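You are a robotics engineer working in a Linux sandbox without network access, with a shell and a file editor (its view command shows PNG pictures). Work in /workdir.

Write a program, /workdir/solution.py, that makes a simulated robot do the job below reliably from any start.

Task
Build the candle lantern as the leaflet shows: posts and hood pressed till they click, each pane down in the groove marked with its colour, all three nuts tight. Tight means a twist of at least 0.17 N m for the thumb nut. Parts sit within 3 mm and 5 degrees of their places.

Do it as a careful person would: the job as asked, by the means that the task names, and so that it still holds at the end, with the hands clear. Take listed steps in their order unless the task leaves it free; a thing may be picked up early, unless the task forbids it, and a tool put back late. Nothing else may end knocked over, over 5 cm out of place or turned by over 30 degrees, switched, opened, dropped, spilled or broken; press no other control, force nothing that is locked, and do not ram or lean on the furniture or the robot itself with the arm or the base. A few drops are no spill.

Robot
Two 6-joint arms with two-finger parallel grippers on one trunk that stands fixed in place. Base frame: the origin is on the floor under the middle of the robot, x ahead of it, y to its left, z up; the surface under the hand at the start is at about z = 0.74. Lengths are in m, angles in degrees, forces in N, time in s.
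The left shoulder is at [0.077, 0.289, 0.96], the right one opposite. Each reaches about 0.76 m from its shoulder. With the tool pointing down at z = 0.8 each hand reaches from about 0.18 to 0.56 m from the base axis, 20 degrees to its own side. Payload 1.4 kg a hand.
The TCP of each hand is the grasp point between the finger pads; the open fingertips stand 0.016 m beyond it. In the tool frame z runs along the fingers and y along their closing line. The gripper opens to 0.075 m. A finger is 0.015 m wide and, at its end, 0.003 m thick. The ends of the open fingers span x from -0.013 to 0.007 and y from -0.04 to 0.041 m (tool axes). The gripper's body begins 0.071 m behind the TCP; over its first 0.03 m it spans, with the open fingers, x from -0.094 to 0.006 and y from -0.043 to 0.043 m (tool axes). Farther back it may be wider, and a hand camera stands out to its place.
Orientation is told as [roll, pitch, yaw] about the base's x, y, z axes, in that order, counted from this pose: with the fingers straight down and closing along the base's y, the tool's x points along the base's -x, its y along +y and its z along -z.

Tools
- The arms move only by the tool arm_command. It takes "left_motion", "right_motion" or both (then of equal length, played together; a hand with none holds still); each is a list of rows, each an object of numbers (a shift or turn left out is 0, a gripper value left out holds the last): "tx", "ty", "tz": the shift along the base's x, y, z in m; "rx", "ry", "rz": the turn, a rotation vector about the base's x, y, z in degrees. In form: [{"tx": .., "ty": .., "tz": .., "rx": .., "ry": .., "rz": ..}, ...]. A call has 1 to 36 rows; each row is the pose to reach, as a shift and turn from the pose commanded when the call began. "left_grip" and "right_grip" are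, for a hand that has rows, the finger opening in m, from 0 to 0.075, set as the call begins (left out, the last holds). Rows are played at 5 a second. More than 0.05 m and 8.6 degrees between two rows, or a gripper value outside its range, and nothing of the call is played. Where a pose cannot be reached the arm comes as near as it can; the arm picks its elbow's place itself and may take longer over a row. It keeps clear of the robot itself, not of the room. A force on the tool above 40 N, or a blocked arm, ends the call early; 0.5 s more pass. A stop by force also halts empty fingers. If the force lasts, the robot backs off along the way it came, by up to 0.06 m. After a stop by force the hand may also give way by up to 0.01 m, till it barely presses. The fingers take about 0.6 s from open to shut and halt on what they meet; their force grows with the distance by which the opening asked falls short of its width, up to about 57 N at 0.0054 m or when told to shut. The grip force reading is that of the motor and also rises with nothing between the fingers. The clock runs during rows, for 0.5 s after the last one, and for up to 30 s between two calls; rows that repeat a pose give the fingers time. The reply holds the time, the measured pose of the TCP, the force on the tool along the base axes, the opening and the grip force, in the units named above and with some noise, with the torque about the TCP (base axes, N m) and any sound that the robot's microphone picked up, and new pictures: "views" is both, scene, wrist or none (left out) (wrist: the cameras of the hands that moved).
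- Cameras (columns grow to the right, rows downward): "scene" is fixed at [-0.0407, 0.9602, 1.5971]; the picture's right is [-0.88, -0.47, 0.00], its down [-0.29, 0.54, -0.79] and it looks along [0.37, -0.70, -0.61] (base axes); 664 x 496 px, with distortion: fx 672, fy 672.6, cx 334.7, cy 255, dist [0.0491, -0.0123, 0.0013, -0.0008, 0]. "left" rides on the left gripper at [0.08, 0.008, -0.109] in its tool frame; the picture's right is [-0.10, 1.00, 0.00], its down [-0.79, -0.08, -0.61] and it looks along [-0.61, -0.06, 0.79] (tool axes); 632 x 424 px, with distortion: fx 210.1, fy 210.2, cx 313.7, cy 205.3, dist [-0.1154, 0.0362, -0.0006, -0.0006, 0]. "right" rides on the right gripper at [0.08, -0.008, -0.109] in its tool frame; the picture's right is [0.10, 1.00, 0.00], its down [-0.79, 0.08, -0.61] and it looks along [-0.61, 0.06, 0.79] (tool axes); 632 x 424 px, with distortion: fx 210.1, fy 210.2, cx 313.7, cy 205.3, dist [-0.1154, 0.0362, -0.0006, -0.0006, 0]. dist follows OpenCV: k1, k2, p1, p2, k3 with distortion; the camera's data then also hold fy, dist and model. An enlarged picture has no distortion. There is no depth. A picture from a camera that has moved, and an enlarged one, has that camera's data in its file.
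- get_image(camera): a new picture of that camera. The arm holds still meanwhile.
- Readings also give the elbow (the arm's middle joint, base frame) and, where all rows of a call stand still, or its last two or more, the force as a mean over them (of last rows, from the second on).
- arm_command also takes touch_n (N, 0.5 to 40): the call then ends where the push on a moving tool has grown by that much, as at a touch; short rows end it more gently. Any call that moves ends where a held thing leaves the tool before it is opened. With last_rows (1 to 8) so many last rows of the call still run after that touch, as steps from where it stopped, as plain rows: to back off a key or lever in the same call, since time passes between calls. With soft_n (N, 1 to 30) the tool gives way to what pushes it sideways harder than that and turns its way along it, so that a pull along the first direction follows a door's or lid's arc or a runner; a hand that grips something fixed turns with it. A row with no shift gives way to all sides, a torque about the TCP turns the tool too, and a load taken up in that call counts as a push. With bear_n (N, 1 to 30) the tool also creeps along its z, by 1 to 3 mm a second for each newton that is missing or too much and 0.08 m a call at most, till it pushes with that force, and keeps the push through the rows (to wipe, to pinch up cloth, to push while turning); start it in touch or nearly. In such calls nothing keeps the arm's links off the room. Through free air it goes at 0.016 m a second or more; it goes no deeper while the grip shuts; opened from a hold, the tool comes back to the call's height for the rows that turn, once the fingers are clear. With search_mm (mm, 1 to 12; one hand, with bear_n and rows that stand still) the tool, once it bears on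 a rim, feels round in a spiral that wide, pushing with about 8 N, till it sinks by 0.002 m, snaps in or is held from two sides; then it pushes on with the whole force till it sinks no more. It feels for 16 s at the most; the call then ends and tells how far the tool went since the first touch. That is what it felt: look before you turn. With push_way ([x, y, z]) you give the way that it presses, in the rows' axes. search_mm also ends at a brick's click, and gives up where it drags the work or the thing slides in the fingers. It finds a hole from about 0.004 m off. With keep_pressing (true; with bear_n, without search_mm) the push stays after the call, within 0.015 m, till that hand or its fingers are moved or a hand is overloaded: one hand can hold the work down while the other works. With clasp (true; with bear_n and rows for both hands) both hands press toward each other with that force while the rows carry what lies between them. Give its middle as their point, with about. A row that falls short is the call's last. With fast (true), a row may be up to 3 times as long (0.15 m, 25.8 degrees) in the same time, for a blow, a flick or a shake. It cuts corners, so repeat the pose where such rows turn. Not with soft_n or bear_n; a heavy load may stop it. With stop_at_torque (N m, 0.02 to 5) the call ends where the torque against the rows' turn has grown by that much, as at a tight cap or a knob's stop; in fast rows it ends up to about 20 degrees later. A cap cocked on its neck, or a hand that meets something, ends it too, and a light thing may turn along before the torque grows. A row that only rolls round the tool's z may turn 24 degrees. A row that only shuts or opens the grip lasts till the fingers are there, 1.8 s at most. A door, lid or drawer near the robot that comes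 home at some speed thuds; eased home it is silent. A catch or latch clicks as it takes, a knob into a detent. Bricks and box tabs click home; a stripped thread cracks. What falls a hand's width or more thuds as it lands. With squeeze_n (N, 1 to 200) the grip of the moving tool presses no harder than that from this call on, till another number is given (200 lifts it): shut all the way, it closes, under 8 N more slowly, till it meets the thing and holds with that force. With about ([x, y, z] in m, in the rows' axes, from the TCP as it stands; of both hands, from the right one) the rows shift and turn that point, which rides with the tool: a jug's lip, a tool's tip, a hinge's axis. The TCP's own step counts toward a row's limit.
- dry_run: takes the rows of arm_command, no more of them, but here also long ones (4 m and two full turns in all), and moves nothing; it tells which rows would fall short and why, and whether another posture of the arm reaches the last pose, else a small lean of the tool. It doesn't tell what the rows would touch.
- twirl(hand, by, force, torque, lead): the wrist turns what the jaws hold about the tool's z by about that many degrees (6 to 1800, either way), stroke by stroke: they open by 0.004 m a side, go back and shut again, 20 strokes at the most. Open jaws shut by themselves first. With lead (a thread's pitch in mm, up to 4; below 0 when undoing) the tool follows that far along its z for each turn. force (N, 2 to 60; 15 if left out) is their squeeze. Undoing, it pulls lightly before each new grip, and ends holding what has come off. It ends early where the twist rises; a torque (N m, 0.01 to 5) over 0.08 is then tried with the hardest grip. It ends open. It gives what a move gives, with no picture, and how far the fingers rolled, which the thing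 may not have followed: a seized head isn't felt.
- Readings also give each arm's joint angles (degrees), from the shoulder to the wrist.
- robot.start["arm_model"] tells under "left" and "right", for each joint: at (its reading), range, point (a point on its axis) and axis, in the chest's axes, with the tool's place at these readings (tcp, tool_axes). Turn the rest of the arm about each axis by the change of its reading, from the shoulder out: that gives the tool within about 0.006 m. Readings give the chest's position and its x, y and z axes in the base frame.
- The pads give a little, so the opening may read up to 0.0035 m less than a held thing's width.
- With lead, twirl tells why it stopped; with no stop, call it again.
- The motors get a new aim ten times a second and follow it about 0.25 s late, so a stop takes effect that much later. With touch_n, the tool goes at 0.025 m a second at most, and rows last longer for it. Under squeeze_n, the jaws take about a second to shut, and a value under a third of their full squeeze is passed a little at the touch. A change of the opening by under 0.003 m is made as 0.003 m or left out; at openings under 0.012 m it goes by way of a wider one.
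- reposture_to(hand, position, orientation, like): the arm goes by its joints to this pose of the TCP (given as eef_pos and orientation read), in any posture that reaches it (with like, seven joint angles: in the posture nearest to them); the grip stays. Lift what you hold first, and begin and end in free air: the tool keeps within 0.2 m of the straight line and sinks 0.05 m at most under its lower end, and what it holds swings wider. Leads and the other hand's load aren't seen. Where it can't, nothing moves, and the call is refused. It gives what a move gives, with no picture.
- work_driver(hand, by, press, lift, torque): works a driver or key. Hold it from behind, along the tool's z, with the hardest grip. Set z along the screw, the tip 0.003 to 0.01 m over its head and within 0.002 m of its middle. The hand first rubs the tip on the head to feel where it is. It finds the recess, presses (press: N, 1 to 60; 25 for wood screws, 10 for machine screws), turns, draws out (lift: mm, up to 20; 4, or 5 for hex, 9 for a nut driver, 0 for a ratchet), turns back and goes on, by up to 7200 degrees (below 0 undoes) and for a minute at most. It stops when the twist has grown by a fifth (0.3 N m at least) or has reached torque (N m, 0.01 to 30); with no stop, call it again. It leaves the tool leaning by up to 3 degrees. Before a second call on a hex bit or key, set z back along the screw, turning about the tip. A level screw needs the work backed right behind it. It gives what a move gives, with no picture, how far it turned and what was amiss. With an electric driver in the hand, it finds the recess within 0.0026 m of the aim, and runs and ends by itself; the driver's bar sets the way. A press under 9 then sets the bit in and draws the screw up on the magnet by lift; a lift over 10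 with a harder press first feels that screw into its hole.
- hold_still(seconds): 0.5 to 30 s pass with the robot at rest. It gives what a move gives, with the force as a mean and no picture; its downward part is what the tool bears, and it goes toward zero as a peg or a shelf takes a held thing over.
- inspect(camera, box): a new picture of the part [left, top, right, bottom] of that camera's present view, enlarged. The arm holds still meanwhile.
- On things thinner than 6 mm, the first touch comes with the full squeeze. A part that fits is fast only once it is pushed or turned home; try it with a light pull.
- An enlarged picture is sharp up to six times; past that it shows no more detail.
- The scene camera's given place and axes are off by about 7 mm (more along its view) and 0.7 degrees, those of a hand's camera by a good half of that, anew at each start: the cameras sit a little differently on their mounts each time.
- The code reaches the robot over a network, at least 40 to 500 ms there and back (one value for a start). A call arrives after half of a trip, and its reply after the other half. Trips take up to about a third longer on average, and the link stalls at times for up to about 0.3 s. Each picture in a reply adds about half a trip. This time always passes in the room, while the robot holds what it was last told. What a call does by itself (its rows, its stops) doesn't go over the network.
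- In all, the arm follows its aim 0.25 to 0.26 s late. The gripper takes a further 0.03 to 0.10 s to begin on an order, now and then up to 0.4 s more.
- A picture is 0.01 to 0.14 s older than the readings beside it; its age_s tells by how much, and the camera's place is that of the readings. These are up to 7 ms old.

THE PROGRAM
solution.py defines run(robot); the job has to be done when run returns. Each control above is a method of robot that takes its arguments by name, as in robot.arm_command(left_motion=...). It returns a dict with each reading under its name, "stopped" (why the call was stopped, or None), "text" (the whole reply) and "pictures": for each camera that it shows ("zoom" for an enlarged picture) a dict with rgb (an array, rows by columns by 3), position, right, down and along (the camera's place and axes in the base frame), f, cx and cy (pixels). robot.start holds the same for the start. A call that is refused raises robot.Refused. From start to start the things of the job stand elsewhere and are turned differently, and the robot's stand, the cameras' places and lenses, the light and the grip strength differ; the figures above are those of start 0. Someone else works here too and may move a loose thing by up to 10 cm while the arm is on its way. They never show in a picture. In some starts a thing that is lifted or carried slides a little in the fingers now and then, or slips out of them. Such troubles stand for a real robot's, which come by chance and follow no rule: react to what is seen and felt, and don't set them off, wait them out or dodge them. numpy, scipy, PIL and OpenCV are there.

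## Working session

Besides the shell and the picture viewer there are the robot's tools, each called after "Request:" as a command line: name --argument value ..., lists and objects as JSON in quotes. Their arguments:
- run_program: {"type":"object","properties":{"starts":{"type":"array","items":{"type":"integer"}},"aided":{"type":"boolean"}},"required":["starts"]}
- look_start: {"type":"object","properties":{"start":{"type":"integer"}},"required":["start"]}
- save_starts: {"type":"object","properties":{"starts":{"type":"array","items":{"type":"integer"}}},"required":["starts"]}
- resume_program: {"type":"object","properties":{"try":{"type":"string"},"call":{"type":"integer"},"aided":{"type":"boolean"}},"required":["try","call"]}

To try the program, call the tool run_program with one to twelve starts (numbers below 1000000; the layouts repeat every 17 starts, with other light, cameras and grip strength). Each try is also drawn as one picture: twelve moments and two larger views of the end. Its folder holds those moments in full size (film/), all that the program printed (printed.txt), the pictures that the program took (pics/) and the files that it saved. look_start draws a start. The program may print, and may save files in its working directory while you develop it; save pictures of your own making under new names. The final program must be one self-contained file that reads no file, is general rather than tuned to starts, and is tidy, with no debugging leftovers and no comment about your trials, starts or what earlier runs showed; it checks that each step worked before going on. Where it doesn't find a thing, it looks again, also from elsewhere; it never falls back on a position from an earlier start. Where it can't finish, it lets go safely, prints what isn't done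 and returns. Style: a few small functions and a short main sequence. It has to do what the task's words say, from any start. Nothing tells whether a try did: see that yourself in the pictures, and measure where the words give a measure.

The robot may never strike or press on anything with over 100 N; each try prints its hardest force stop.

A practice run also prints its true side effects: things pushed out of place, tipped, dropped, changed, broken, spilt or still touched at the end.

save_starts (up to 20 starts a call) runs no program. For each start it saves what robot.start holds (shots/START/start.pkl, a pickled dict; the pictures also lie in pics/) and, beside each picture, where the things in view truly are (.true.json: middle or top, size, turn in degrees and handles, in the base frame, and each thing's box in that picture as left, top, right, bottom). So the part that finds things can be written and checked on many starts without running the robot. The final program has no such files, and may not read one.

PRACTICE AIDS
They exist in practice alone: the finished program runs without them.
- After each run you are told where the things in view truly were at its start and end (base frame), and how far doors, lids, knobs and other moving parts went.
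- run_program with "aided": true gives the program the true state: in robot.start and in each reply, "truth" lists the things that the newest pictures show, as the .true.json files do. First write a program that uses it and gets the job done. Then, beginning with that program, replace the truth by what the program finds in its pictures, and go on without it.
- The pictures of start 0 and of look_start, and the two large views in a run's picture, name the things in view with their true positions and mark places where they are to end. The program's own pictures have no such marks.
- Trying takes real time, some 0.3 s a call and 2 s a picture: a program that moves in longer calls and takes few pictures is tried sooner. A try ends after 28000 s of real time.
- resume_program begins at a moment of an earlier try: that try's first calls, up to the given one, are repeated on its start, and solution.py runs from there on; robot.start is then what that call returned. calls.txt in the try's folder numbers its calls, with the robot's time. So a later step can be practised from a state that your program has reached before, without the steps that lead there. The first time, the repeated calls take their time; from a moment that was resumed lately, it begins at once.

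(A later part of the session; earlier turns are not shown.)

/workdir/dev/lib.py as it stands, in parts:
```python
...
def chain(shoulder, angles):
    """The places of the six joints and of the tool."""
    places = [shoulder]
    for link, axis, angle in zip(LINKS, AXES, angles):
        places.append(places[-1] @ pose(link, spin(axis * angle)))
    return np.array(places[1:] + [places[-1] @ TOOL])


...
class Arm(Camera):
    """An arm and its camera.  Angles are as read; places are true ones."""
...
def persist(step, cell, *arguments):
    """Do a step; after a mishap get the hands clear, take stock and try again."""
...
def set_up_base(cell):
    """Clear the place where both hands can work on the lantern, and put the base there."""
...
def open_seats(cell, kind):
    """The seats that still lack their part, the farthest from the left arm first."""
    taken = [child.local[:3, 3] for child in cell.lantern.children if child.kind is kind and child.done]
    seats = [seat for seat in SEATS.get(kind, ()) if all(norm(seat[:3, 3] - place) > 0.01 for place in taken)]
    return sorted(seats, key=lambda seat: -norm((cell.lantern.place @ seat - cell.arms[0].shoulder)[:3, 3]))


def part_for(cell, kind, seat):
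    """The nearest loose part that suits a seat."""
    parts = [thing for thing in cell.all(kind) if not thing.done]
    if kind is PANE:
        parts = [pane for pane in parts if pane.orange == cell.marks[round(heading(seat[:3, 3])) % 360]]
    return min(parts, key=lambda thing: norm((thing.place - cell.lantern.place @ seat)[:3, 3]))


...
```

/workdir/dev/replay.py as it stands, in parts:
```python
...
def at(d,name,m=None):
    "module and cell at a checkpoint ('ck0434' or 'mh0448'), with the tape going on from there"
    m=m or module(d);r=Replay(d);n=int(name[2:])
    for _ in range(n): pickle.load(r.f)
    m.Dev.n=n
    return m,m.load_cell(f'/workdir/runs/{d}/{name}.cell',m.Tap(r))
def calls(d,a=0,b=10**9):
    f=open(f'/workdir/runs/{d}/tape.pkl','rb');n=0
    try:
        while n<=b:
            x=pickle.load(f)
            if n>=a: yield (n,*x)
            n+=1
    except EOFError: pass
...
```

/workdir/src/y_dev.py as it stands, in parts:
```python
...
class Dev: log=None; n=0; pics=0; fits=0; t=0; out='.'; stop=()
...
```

```bash
cd /workdir/dev && cat > s7.py <<'E'
from replay import *
import sys,glob
from scipy.spatial.transform import Rotation as Ro
np.set_printoptions(precision=1,suppress=True,linewidth=200)
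for run in sys.argv[1:]:
    cmd={};last={};print(run)
    for n,name,k,r in calls(run):
        for h in ('left','right'):
            if h+'_eef_pos' not in r: continue
            p=np.array(r[h+'_eef_pos']);R=Ro.from_euler('xyz',r[h+'_orientation'],degrees=True)
            if name=='start': cmd[h]=(p,R)
            if name=='reposture_to' and k['hand']==h: cmd[h]=(np.array(k['position']),Ro.from_euler('xyz',k['orientation'],degrees=True));print(n,h,'take over')
            if name=='arm_command' and h+'_motion' in k:
                rows=k[h+'_motion'];row=rows[-1]
                cmd[h]=(cmd[h][0]+[row.get(a,0) for a in('tx','ty','tz')],Ro.from_rotvec([row.get(a,0) for a in('rx','ry','rz')],degrees=True)*cmd[h][1])
                if abs(abs(p[1])-.476)<.02 and abs(p[0]-.25)<.02 and h=='left': print(n,h,(p-cmd[h][0])*1e3,(R*cmd[h][1].inv()).as_rotvec(degrees=True),'cmd',cmd[h][0]*1e3,r[h+'_wrist_force'],r[h+'_ft_torque'])
E
python3 s7.py 019_start8 019_start12 019_start11
```

```text
019_start8
1 left take over
2 right take over
3 left [ 0.6 -0.2 -1. ] [-0.1  0.7 -0.5] cmd [ 250.8  478.9 1006. ] [2.0, 1.5, 1.6] [-0.02, 0.05, -0.01]
40 left [ 2.4  1.9 -1.2] [-0.1 -0.4 -0.5] cmd [ 247.5  478.2 1006.1] [2.5, 2.1, 1.4] [-0.01, -0.05, -0.04]
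72 left [ 3.   1.8 -1.8] [ 0.  -0.1  0. ] cmd [ 247.2  478.6 1006.2] [2.1, 1.0, 0.9] [-0.01, -0.01, -0.02]
78 left [ 3.6  2.6 -3. ] [ 0.1 -0.  -0.1] cmd [ 247.4  478.4 1006.4] [2.0, 1.0, 2.0] [0.03, 0.01, 0.04]
126 left [ 0.1 -1.3 -3.5] [-0.2  1.1  0.2] cmd [ 251.   479.6 1010.5] [0.3, -0.6, -1.8] [0.05, -0.01, 0.02]
136 right take over
142 right take over
150 right take over
158 right take over
177 left [ 5.   1.6 -2.4] [0.4 1.  0.4] cmd [ 248.   477.  1006.9] [2.1, 1.4, 2.4] [0.05, -0.05, 0.05]
185 right take over
194 left [ 5.2  0.8 -3.9] [0.3 1.6 0.4] cmd [ 249.2  479.4 1006.9] [3.1, 1.2, 1.5] [0.0, 0.05, 0.03]
243 left take over
294 left [ 4.5  0.  -0.2] [-0.  -0.5 -0.6] cmd [ 247.6  477.5 1006.8] [3.2, 1.5, 0.6] [-0.01, -0.04, -0.05]
323 left [-0.7 -1.2 -1. ] [0.2 0.  0.2] cmd [ 250.6  481.4 1006.5] [-0.6, -1.6, -2.0] [0.05, -0.04, 0.02]
349 left [ 1.1 -2.6 -0.9] [ 0.  -0.4 -0.5] cmd [ 250.9  480.9 1006.5] [-1.7, -1.9, -2.0] [-0.01, -0.04, -0.05]
376 left [-0.7 -1.   0.4] [ 0.2 -0.4 -0. ] cmd [ 250.4  481.5 1006.4] [-1.3, -2.0, -1.6] [0.02, -0.04, 0.05]
403 left [-1.4 -1.5 -2.7] [ 0.3 -0.1  0.3] cmd [ 250.3  481.5 1006.2] [-1.7, -1.5, -1.1] [0.01, -0.01, 0.04]
430 left [0.2 0.7 0.1] [ 0.3 -0.2  0.2] cmd [ 250.5  481.4 1006.4] [-1.9, -3.1, -1.5] [-0.02, -0.01, 0.0]
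523 left [ 1.7  1.5 -2.5] [0.5 0.1 0.1] cmd [ 248.4  477.1 1006.5] [2.4, 1.0, 1.0] [0.08, -0.01, 0.02]
713 left [ 0.6 -1.8  1.2] [-0.4  0.  -0.4] cmd [ 249.7  480.4 1007. ] [1.8, 0.2, 0.5] [-0.06, 0.01, 0.04]
741 left [ 2.8 -2.6  0. ] [-0.5  0.3  0.2] cmd [ 249.1  480.6 1006.2] [2.6, 1.2, 3.0] [-0.01, 0.05, 0.08]
789 left [ 1.2  1.7 -1.1] [0.7 0.  0.1] cmd [ 248.2  477.8 1006.6] [1.6, 1.2, 0.8] [0.03, 0.01, 0.02]
815 left [-0.8 -2.8  0.8] [ 0.2  0.1 -0.1] cmd [ 250.6  482.2 1006.4] [-0.9, -1.9, -0.8] [0.0, -0.03, 0.06]
841 left [-0.5 -0.6 -1.8] [ 0.4  0.  -0.2] cmd [ 250.6  482.4 1006.3] [-1.5, -3.2, -2.7] [0.01, -0.02, 0.01]
1028 left take over
1054 left take over
1070 left take over
1086 left take over
1102 left take over
1106 left [ 3.9  1.5 -2.5] [-0.1 -0.1 -0.6] cmd [ 246.8  477.9 1006.5] [2.7, 2.1, 1.5] [-0.01, -0.04, -0.02]
1229 left [ 3.5 -0.2 -0.9] [-0.2 -0.3 -0.6] cmd [ 247.1  477.9 1006.6] [2.5, 0.5, 0.4] [0.01, -0.05, -0.01]
1276 left [-0.5 -2.4 -0.2] [ 0.4 -0.6  0.1] cmd [ 250.4  481.6 1006.5] [-2.3, -1.8, -1.8] [0.02, -0.03, 0.02]
019_start12
1 left take over
2 right take over
3 left [ 2.5 -0.7 -4.5] [-0.5  0.8 -0.6] cmd [ 251.2  479.3 1010. ] [0.3, 0.7, -1.9] [0.05, -0.04, -0.03]
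44 left [ 0.5 -0.5 -0.8] [ 0.2 -0.3 -0.9] cmd [ 250.3  479.6 1005.4] [-2.2, -1.4, -2.2] [0.0, -0.01, -0.05]
76 left [ 5.4  3.1 -1.9] [ 0.  -0.1 -0.1] cmd [ 249.5  479.6 1009.3] [1.1, 2.1, 1.6] [0.03, -0.03, -0.03]
82 left [ 2.1 -0.3  0.8] [-0.2 -0.2 -0. ] cmd [ 247.2  477.7 1006.3] [2.6, 1.0, 1.0] [0.0, -0.01, 0.01]
97 left [ 1.7  2.3 -2.1] [ 0.2 -0.2 -0.1] cmd [ 247.3  477.9 1006.1] [2.4, 1.5, 1.5] [0.04, 0.01, 0.03]
140 left take over
169 left [7.  2.9 0. ] [-0.1 -0.1  0. ] cmd [ 247.6  478.3 1006.8] [2.0, 2.3, 1.8] [0.0, -0.04, 0.01]
282 left [ 3.6 -2.  -0.9] [-0.6  0.4 -0.3] cmd [ 249.3  479.7 1006.4] [2.2, 1.8, 1.8] [-0.06, 0.01, -0.02]
321 left [ 1.  -1.5 -1.9] [ 0.1 -0.2 -0.8] cmd [ 248.4  478.6 1008.4] [2.4, 0.5, 0.2] [0.0, -0.03, -0.04]
358 left [-0.1 -2.  -0.8] [ 0.5 -0.3 -0.3] cmd [ 250.3  480.8 1006.1] [-2.5, -2.5, -1.2] [0.02, -0.02, 0.05]
390 left [ 0.8 -1.8 -1.7] [-0.1 -0.4 -0.6] cmd [ 250.5  480.4 1006. ] [-2.1, -2.7, -2.6] [0.04, -0.03, -0.08]
427 left [ 0.6 -1.  -1.9] [-0.1 -0.5 -0.7] cmd [ 250.5  480.5 1006.2] [-1.8, -2.2, -1.6] [0.04, -0.02, -0.03]
458 left [ 0.4 -2.3 -2.2] [ 0.3 -0.3 -0.1] cmd [ 250.1  480.9 1006.2] [-2.0, -1.7, -1.8] [0.04, 0.01, 0.03]
495 left [-2.5  0.6  0.3] [ 0.1 -0.3  0. ] cmd [ 250.2  480.9 1006.4] [-1.4, -2.0, -0.8] [0.01, -0.05, 0.02]
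614 left [ 5.6  1.9 -1.2] [ 0.5 -0.1  0.1] cmd [ 250.6  479.3 1010.1] [2.6, 1.1, 1.1] [0.02, -0.02, 0.03]
869 left [2.8 3.3 1.1] [ 0.2 -0.1  0.3] cmd [ 250.8  479.4 1011.2] [2.5, 0.9, 1.9] [0.0, 0.02, 0.04]
1117 left [ 0.4 -1.  -1.2] [-0.5  0.4 -0.8] cmd [ 247.4  477.7 1007.7] [2.0, 2.1, 1.6] [-0.04, 0.03, -0.06]
1260 left [ 5.3  0.8 -3.2] [-0.  -0.3 -0.6] cmd [ 250.2  480.  1011.2] [1.7, 1.8, 1.4] [0.0, 0.0, 0.0]
1310 left [ 0.6 -2.  -2.8] [ 0.5 -0.3  0.2] cmd [ 250.4  480.8 1006.5] [-1.2, -2.2, -1.4] [0.04, 0.0, 0.02]
019_start11
1 left take over
2 right take over
3 left [ 2.2  1.6 -1.3] [0.4 0.1 0.3] cmd [ 247.3  478.4 1006.3] [2.7, 1.9, 2.3] [0.03, -0.01, 0.01]
40 left [ 3.9  0.8 -0.4] [-0.1 -0.2 -0.9] cmd [ 247.9  477.9 1006.2] [2.2, 1.0, 1.5] [0.01, 0.01, -0.02]
72 left [ 2.7  1.6 -1. ] [ 0.2 -0.4  0. ] cmd [ 247.5  478.5 1006.1] [1.3, 1.0, 0.4] [-0.01, -0.02, 0.02]
78 left [ 2.5  1.3 -1.2] [ 0.  -0.1 -0.1] cmd [ 247.6  478.4 1006.1] [2.4, 0.3, 0.5] [0.0, 0.0, 0.02]
96 left [ 2.1  1.2 -1.2] [ 0.  -0.1 -0.2] cmd [ 247.5  478.3 1006.2] [2.6, 1.0, 0.2] [0.03, -0.03, -0.02]
157 left [ 3.4  1.1 -0.7] [ 0.3 -0.   0.3] cmd [ 247.5  478.3 1006.3] [2.4, 0.9, 1.4] [0.03, 0.02, 0.02]
221 left [-0.9 -1.1 -5.4] [-0.3  0.9  0.2] cmd [ 251.1  480.1 1010.5] [0.1, 0.0, -1.8] [0.06, -0.02, 0.04]
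247 left [-1.6 -2.8 -0.5] [ 0.1 -0.3  0.4] cmd [ 251.   481.5 1006.5] [-1.6, -2.3, -1.7] [0.04, -0.04, 0.06]
273 left [-0.7 -2.9 -0.5] [-0.1 -0.2 -0.5] cmd [ 251.4  481.1 1006.4] [-1.7, -3.2, -1.7] [0.03, -0.09, -0.02]
309 left [-0.7 -3.1 -1.6] [-0.1 -0.2 -0.5] cmd [ 251.4  481.2 1006.3] [-2.0, -2.7, -1.3] [0.04, -0.05, -0.05]
376 left [-0.6 -3.3 -0.8] [-0.  -0.2 -0.2] cmd [ 251.1  481.7 1006.4] [-1.9, -2.4, -2.2] [0.02, -0.04, 0.04]
411 left [-0.3 -3.7 -0.8] [-0.1 -0.2  0.1] cmd [ 251.1  481.8 1006.3] [-2.9, -2.3, -2.4] [-0.01, -0.04, 0.04]
517 left [-0.6 -1.1 -4.8] [-0.4  1.1  0. ] cmd [ 251.2  480.4 1010.4] [0.4, -0.6, -2.2] [0.05, 0.02, 0.04]
757 left [ 0.2 -0.9 -4.7] [0.  1.  0.1] cmd [ 250.9  480.  1010. ] [0.4, -0.9, -0.6] [0.02, 0.0, 0.03]
783 left [-0.3 -3.  -0.5] [-0.  -0.4 -0.7] cmd [ 251.   481.  1005.8] [-0.8, -2.2, -1.5] [0.0, -0.02, -0.06]
830 left [ 0.6 -3.3 -0.5] [ 0.  -0.2  0.3] cmd [ 250.6  481.7 1005.8] [-1.3, -1.9, -1.6] [0.0, -0.05, 0.04]
1142 left [ 3.2  0.9 -0.6] [-0.  -0.3 -0.8] cmd [ 247.1  477.7 1005.6] [1.7, 1.7, 0.9] [0.01, 0.0, -0.03]
1208 left [ 0.2 -2.5 -0.1] [-0.2 -0.3  0.3] cmd [ 250.7  481.7 1006. ] [-1.6, -2.4, -1.2] [0.03, -0.04, 0.02]
```

```bash
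cd /workdir/dev && cat > s8.py <<'E'
from replay import *
import sys
run,ck,a,b=sys.argv[1],sys.argv[2],int(sys.argv[3]),int(sys.argv[4])
m,cell=at(run,ck)
orig=m.Arm.command
def command(self,rows,**o):
    aim=self.aim.copy();before=self.angles.copy()
    try: orig(self,rows,**o)
    finally:
        if a<=m.Dev.n<=b:
            r=self.reply
            print(m.Dev.n,self.name,len(rows),'aim',(aim/m.DEGREE).round(1),'ang',((self.angles)/m.DEGREE).round(1),r[self.name+'_joint angles'],'F',r[self.name+'_wrist_force'],'e',((m.chain(self.shoulder,self.angles)[-1]-m.chain(self.shoulder,aim)[-1])[:3,3]*1e3).round(1), (self.lags[:6]/m.DEGREE).round(2))
        if m.Dev.n>=b: raise Stop
m.Arm.command=command
try:
    if not cell.ready: m.set_up_base(cell)
    for kind in m.SEATS:
        for seat in m.open_seats(cell, kind):
            m.persist(m.install, cell, m.part_for(cell, kind, seat), seat)
except Stop: pass
E
python3 s8.py 019_start8 ck0223 224 259 2>/dev/null
```

```text
224 right 31 aim [-42.3   1.5   6.5 -13.7  -0.2   6.8] ang [-41.9   2.    6.2 -13.9   0.1   7.3] [-41.9, 2.0, 0.0, 96.2, 76.1, 89.9, -7.3] F [1.2, 0.5, 0.1] e [ 3.4  0.  -1.1] [-0.05  0.03  0.05  0.    0.08  0.06]
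225 left 22 aim [ 23.3  62.8 -41.6 -70.5  -6.   -4.3] ang [ 22.7  63.3 -43.6 -67.9  -4.9  -4.2] [-22.7, 63.3, 0.0, 46.3, 22.2, 85.0, -4.3] F [-6.1, -2.8, -0.2] e [-0.2 -4.7  1.5] [ 0.04 -0.31  0.05  0.08 -0.11 -0.09]
227 left 5 aim [ 23.3  65.9 -35.4 -78.7  -6.4  -5.1] ang [ 22.8  66.9 -40.  -75.3  -5.1  -4.5] [-22.8, 66.9, 0.0, 50.1, 14.6, 84.9, -4.4] F [0.3, -0.4, 1.2] e [ 6.8  0.2 10.4] [ 0.05 -0.32  0.06  0.06 -0.16 -0.11]
228 left 4 aim [ 23.3  65.4 -34.7 -81.   -6.4  -5.1] ang [ 22.8  66.9 -39.8 -77.1  -5.1  -4.4] [-22.8, 66.9, 0.0, 50.1, 12.9, 84.9, -4.4] F [-1.4, -0.2, 2.1] e [6.9 0.2 8.7] [ 0.06 -0.32  0.07  0.06 -0.18 -0.11]
229 left 5 aim [ 23.3  65.6 -34.7 -81.   -6.4  -5.1] ang [ 22.8  67.1 -39.1 -78.   -5.1  -4.4] [-22.8, 67.1, 0.0, 51.0, 11.9, 84.9, -4.4] F [-3.3, -2.0, 1.4] e [6.5 0.1 5.2] [ 0.06 -0.32  0.08  0.05 -0.19 -0.12]
230 left 4 aim [ 23.3  65.5 -34.7 -81.   -6.4  -5.1] ang [ 22.9  67.  -38.6 -78.5  -5.2  -4.5] [-22.9, 67.0, 0.0, 51.3, 11.6, 84.9, -4.4] F [2.4, 2.1, 0.7] e [6.1 0.4 4. ] [ 0.07 -0.32  0.1   0.05 -0.2  -0.12]
231 left 1 aim [ 23.3  65.5 -34.7 -81.   -6.4  -5.1] ang [ 22.9  67.1 -39.1 -78.7  -5.2  -4.5] [-22.9, 67.1, 0.0, 50.9, 11.3, 84.9, -4.6] F [-2.1, -1.1, 0.1] e [8.4 1.4 6.9] [ 0.07 -0.31  0.12  0.06 -0.21 -0.12]
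Mishap: the fingers missed the candle
233 left 1 aim [ 23.3  65.5 -34.7 -81.   -6.4  -5.1] ang [ 22.9  67.1 -38.8 -78.8  -5.3  -4.6] [-22.9, 67.1, 0.0, 51.2, 11.2, 84.8, -4.5] F [2.5, 0.8, 1.1] e [7.5 0.9 5.2] [ 0.07 -0.31  0.12  0.06 -0.21 -0.12]
234 left 6 aim [ 23.1  62.5 -43.7 -70.6  -5.7  -4.9] ang [ 22.8  66.2 -47.9 -68.4  -4.8  -4.5] [-22.8, 66.3, 0.0, 42.0, 21.7, 85.3, -4.5] F [0.2, -0.5, -1.4] e [  2.2  -0.3 -19. ] [ 0.07 -0.31  0.12  0.06 -0.21 -0.12]
235 left 25 aim [-33.7  27.  -23.  -13.9  -0.7   0.9] ang [-33.   29.3 -25.1 -13.5  -0.2   0.6] [33.0, 29.3, 0.0, 64.9, 76.5, 89.8, 0.6] F [5.3, -1.2, 1.1] e [ 9.2  1.6 -5.6] [ 0.07 -0.33  0.13  0.06 -0.22 -0.13]
237 left 20 aim [ 21.8  36.5 -34.9 -31.9   0.5   1.6] ang [ 21.5  37.9 -37.2 -29.9   1.6   2. ] [-21.5, 37.9, 0.0, 52.8, 60.1, 91.6, 2.0] F [-5.2, -1.9, -1.9] e [-0.3 -0.  -1.6] [ 0.03 -0.35  0.14  0.07 -0.26 -0.13]
239 left 12 aim [ 22.   66.7 -53.2 -55.8  -5.1  -4.6] ang [ 21.6  70.4 -61.2 -50.4  -3.5  -3.9] [-21.6, 70.6, 0.0, 28.4, 39.8, 86.5, -3.8] F [-4.7, -1.3, 0.3] e [1.6 0.6 0.8] [ 0.02 -0.38  0.14  0.07 -0.29 -0.14]
Mishap: the arm falls short
241 left 6 aim [ 21.8  62.1 -57.  -47.5  -4.1  -4.3] ang [ 21.5  72.2 -74.8 -38.4  -3.1  -3.8] [-21.5, 71.4, 0.0, 16.8, 50.8, 86.9, -3.8] F [1.5, 0.9, -0.2] e [  5.5   1.3 -13.2] [ 0.01 -0.39  0.15  0.07 -0.33 -0.15]
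243 left 23 aim [-33.9  26.3 -22.1 -14.2  -0.8   0.9] ang [ 21.5  71.6 -74.2 -38.6  -3.1  -3.7] [-21.5, 71.4, 0.0, 16.2, 51.3, 86.9, -3.8] F [1.3, 0.9, 0.0] e [278.5 444.6 -89.5] [ 0.02 -0.42  0.14  0.09 -0.36 -0.16]
Mishap: the arm falls short
245 left 6 aim [ 21.5  55.  -52.8 -43.6  -3.2  -3.7] ang [ 21.5  55.8 -52.5 -44.5  -3.1  -3.7] [-21.5, 55.7, 0.0, 37.8, 45.3, 86.9, -3.8] F [4.7, 1.9, 1.0] e [ 1.8  0.9 -8.2] [ 0.03 -0.4   0.15  0.08 -0.35 -0.16]
246 left 22 aim [-33.9  26.4 -22.1 -14.2  -0.8   0.9] ang [-33.4  27.3 -22.8 -14.4  -1.3   0.5] [33.4, 27.3, 0.0, 67.3, 75.5, 88.7, 0.5] F [3.8, -1.3, 1.8] e [ 4.3 -0.6 -3.1] [ 0.03 -0.39  0.14  0.07 -0.35 -0.16]
248 left 19 aim [ 20.9  32.5 -28.6 -34.2   0.5   1.6] ang [ 20.9  32.  -27.8 -34.2   0.3   1.2] [-20.9, 32.0, 0.0, 62.2, 55.8, 90.3, 1.2] F [-4.4, -1.3, -2.5] e [-3.  -0.9  0. ] [ 0.01 -0.36  0.15  0.06 -0.3  -0.16]
250 left 12 aim [ 22.5  58.  -32.5 -74.9  -6.1  -4.4] ang [ 22.3  57.1 -31.6 -74.1  -5.7  -4.3] [-22.3, 57.2, 0.0, 58.3, 16.0, 84.3, -4.3] F [-6.2, -2.9, 0.6] e [-4.3 -2.2  1.8] [-0.02 -0.36  0.15  0.07 -0.29 -0.14]
252 left 5 aim [ 22.1  62.1 -28.  -82.3  -5.3  -3.9] ang [ 22.2  61.1 -28.3 -81.9  -5.6  -4.1] [-22.2, 61.1, 0.0, 61.9, 7.9, 84.4, -4.1] F [0.6, 0.2, 1.9] e [ 2.6  1.3 11.4] [-0.02 -0.35  0.12  0.06 -0.27 -0.11]
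253 left 4 aim [ 22.1  63.7 -27.3 -84.5  -5.2  -3.9] ang [ 22.2  62.7 -27.3 -84.3  -5.7  -4.1] [-22.2, 62.7, 0.0, 62.7, 5.6, 84.4, -4.1] F [0.9, 0.3, 0.8] e [ 2.2  1.1 10.8] [-0.02 -0.33  0.12  0.06 -0.26 -0.1 ]
254 left 3 aim [ 22.1  63.8 -28.4 -83.6  -5.2  -3.9] ang [ 22.2  63.1 -28.  -84.   -5.6  -4.1] [-22.1, 63.1, 0.0, 61.9, 6.1, 84.5, -4.1] F [-8.1, -3.5, 1.0] e [ 0.9 -0.1  5.3] [-0.03 -0.32  0.11  0.07 -0.23 -0.1 ]
255 left 3 aim [ 22.2  63.8 -28.2 -83.6  -5.2  -3.9] ang [ 22.3  63.  -28.  -83.9  -5.6  -4.1] [-22.3, 63.1, 0.0, 62.0, 6.1, 84.4, -4.1] F [-0.3, -0.2, -0.3] e [2. 0. 7.] [-0.03 -0.32  0.11  0.07 -0.21 -0.1 ]
256 left 1 aim [ 22.2  63.8 -28.2 -83.6  -5.2  -3.9] ang [ 22.2  63.  -27.8 -83.9  -5.4  -3.9] [-22.2, 63.1, 0.0, 62.0, 6.2, 84.5, -3.9] F [-1.4, -0.2, 0.6] e [ 1.8 -0.8  6.7] [-0.03 -0.31  0.11  0.07 -0.18 -0.1 ]
257 left 1 aim [ 22.2  62.7 -27.8 -84.   -5.6  -4. ] ang [ 22.2  62.9 -28.  -83.7  -5.6  -3.9] [-22.2, 63.0, 0.0, 61.9, 6.3, 84.4, -3.9] F [6.0, 2.7, -1.1] e [-1.   0.8 -2. ] [-0.03 -0.31  0.11  0.07 -0.18 -0.1 ]
258 left 8 aim [ 22.3  58.2 -30.5 -78.9  -5.6  -3.9] ang [ 22.2  59.8 -29.6 -79.2  -5.6  -3.9] [-22.2, 59.8, 0.0, 60.4, 10.9, 84.4, -3.9] F [-1.5, 0.3, -2.3] e [ -5.8  -3.2 -23. ] [-0.03 -0.31  0.11  0.07 -0.18 -0.1 ]
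```

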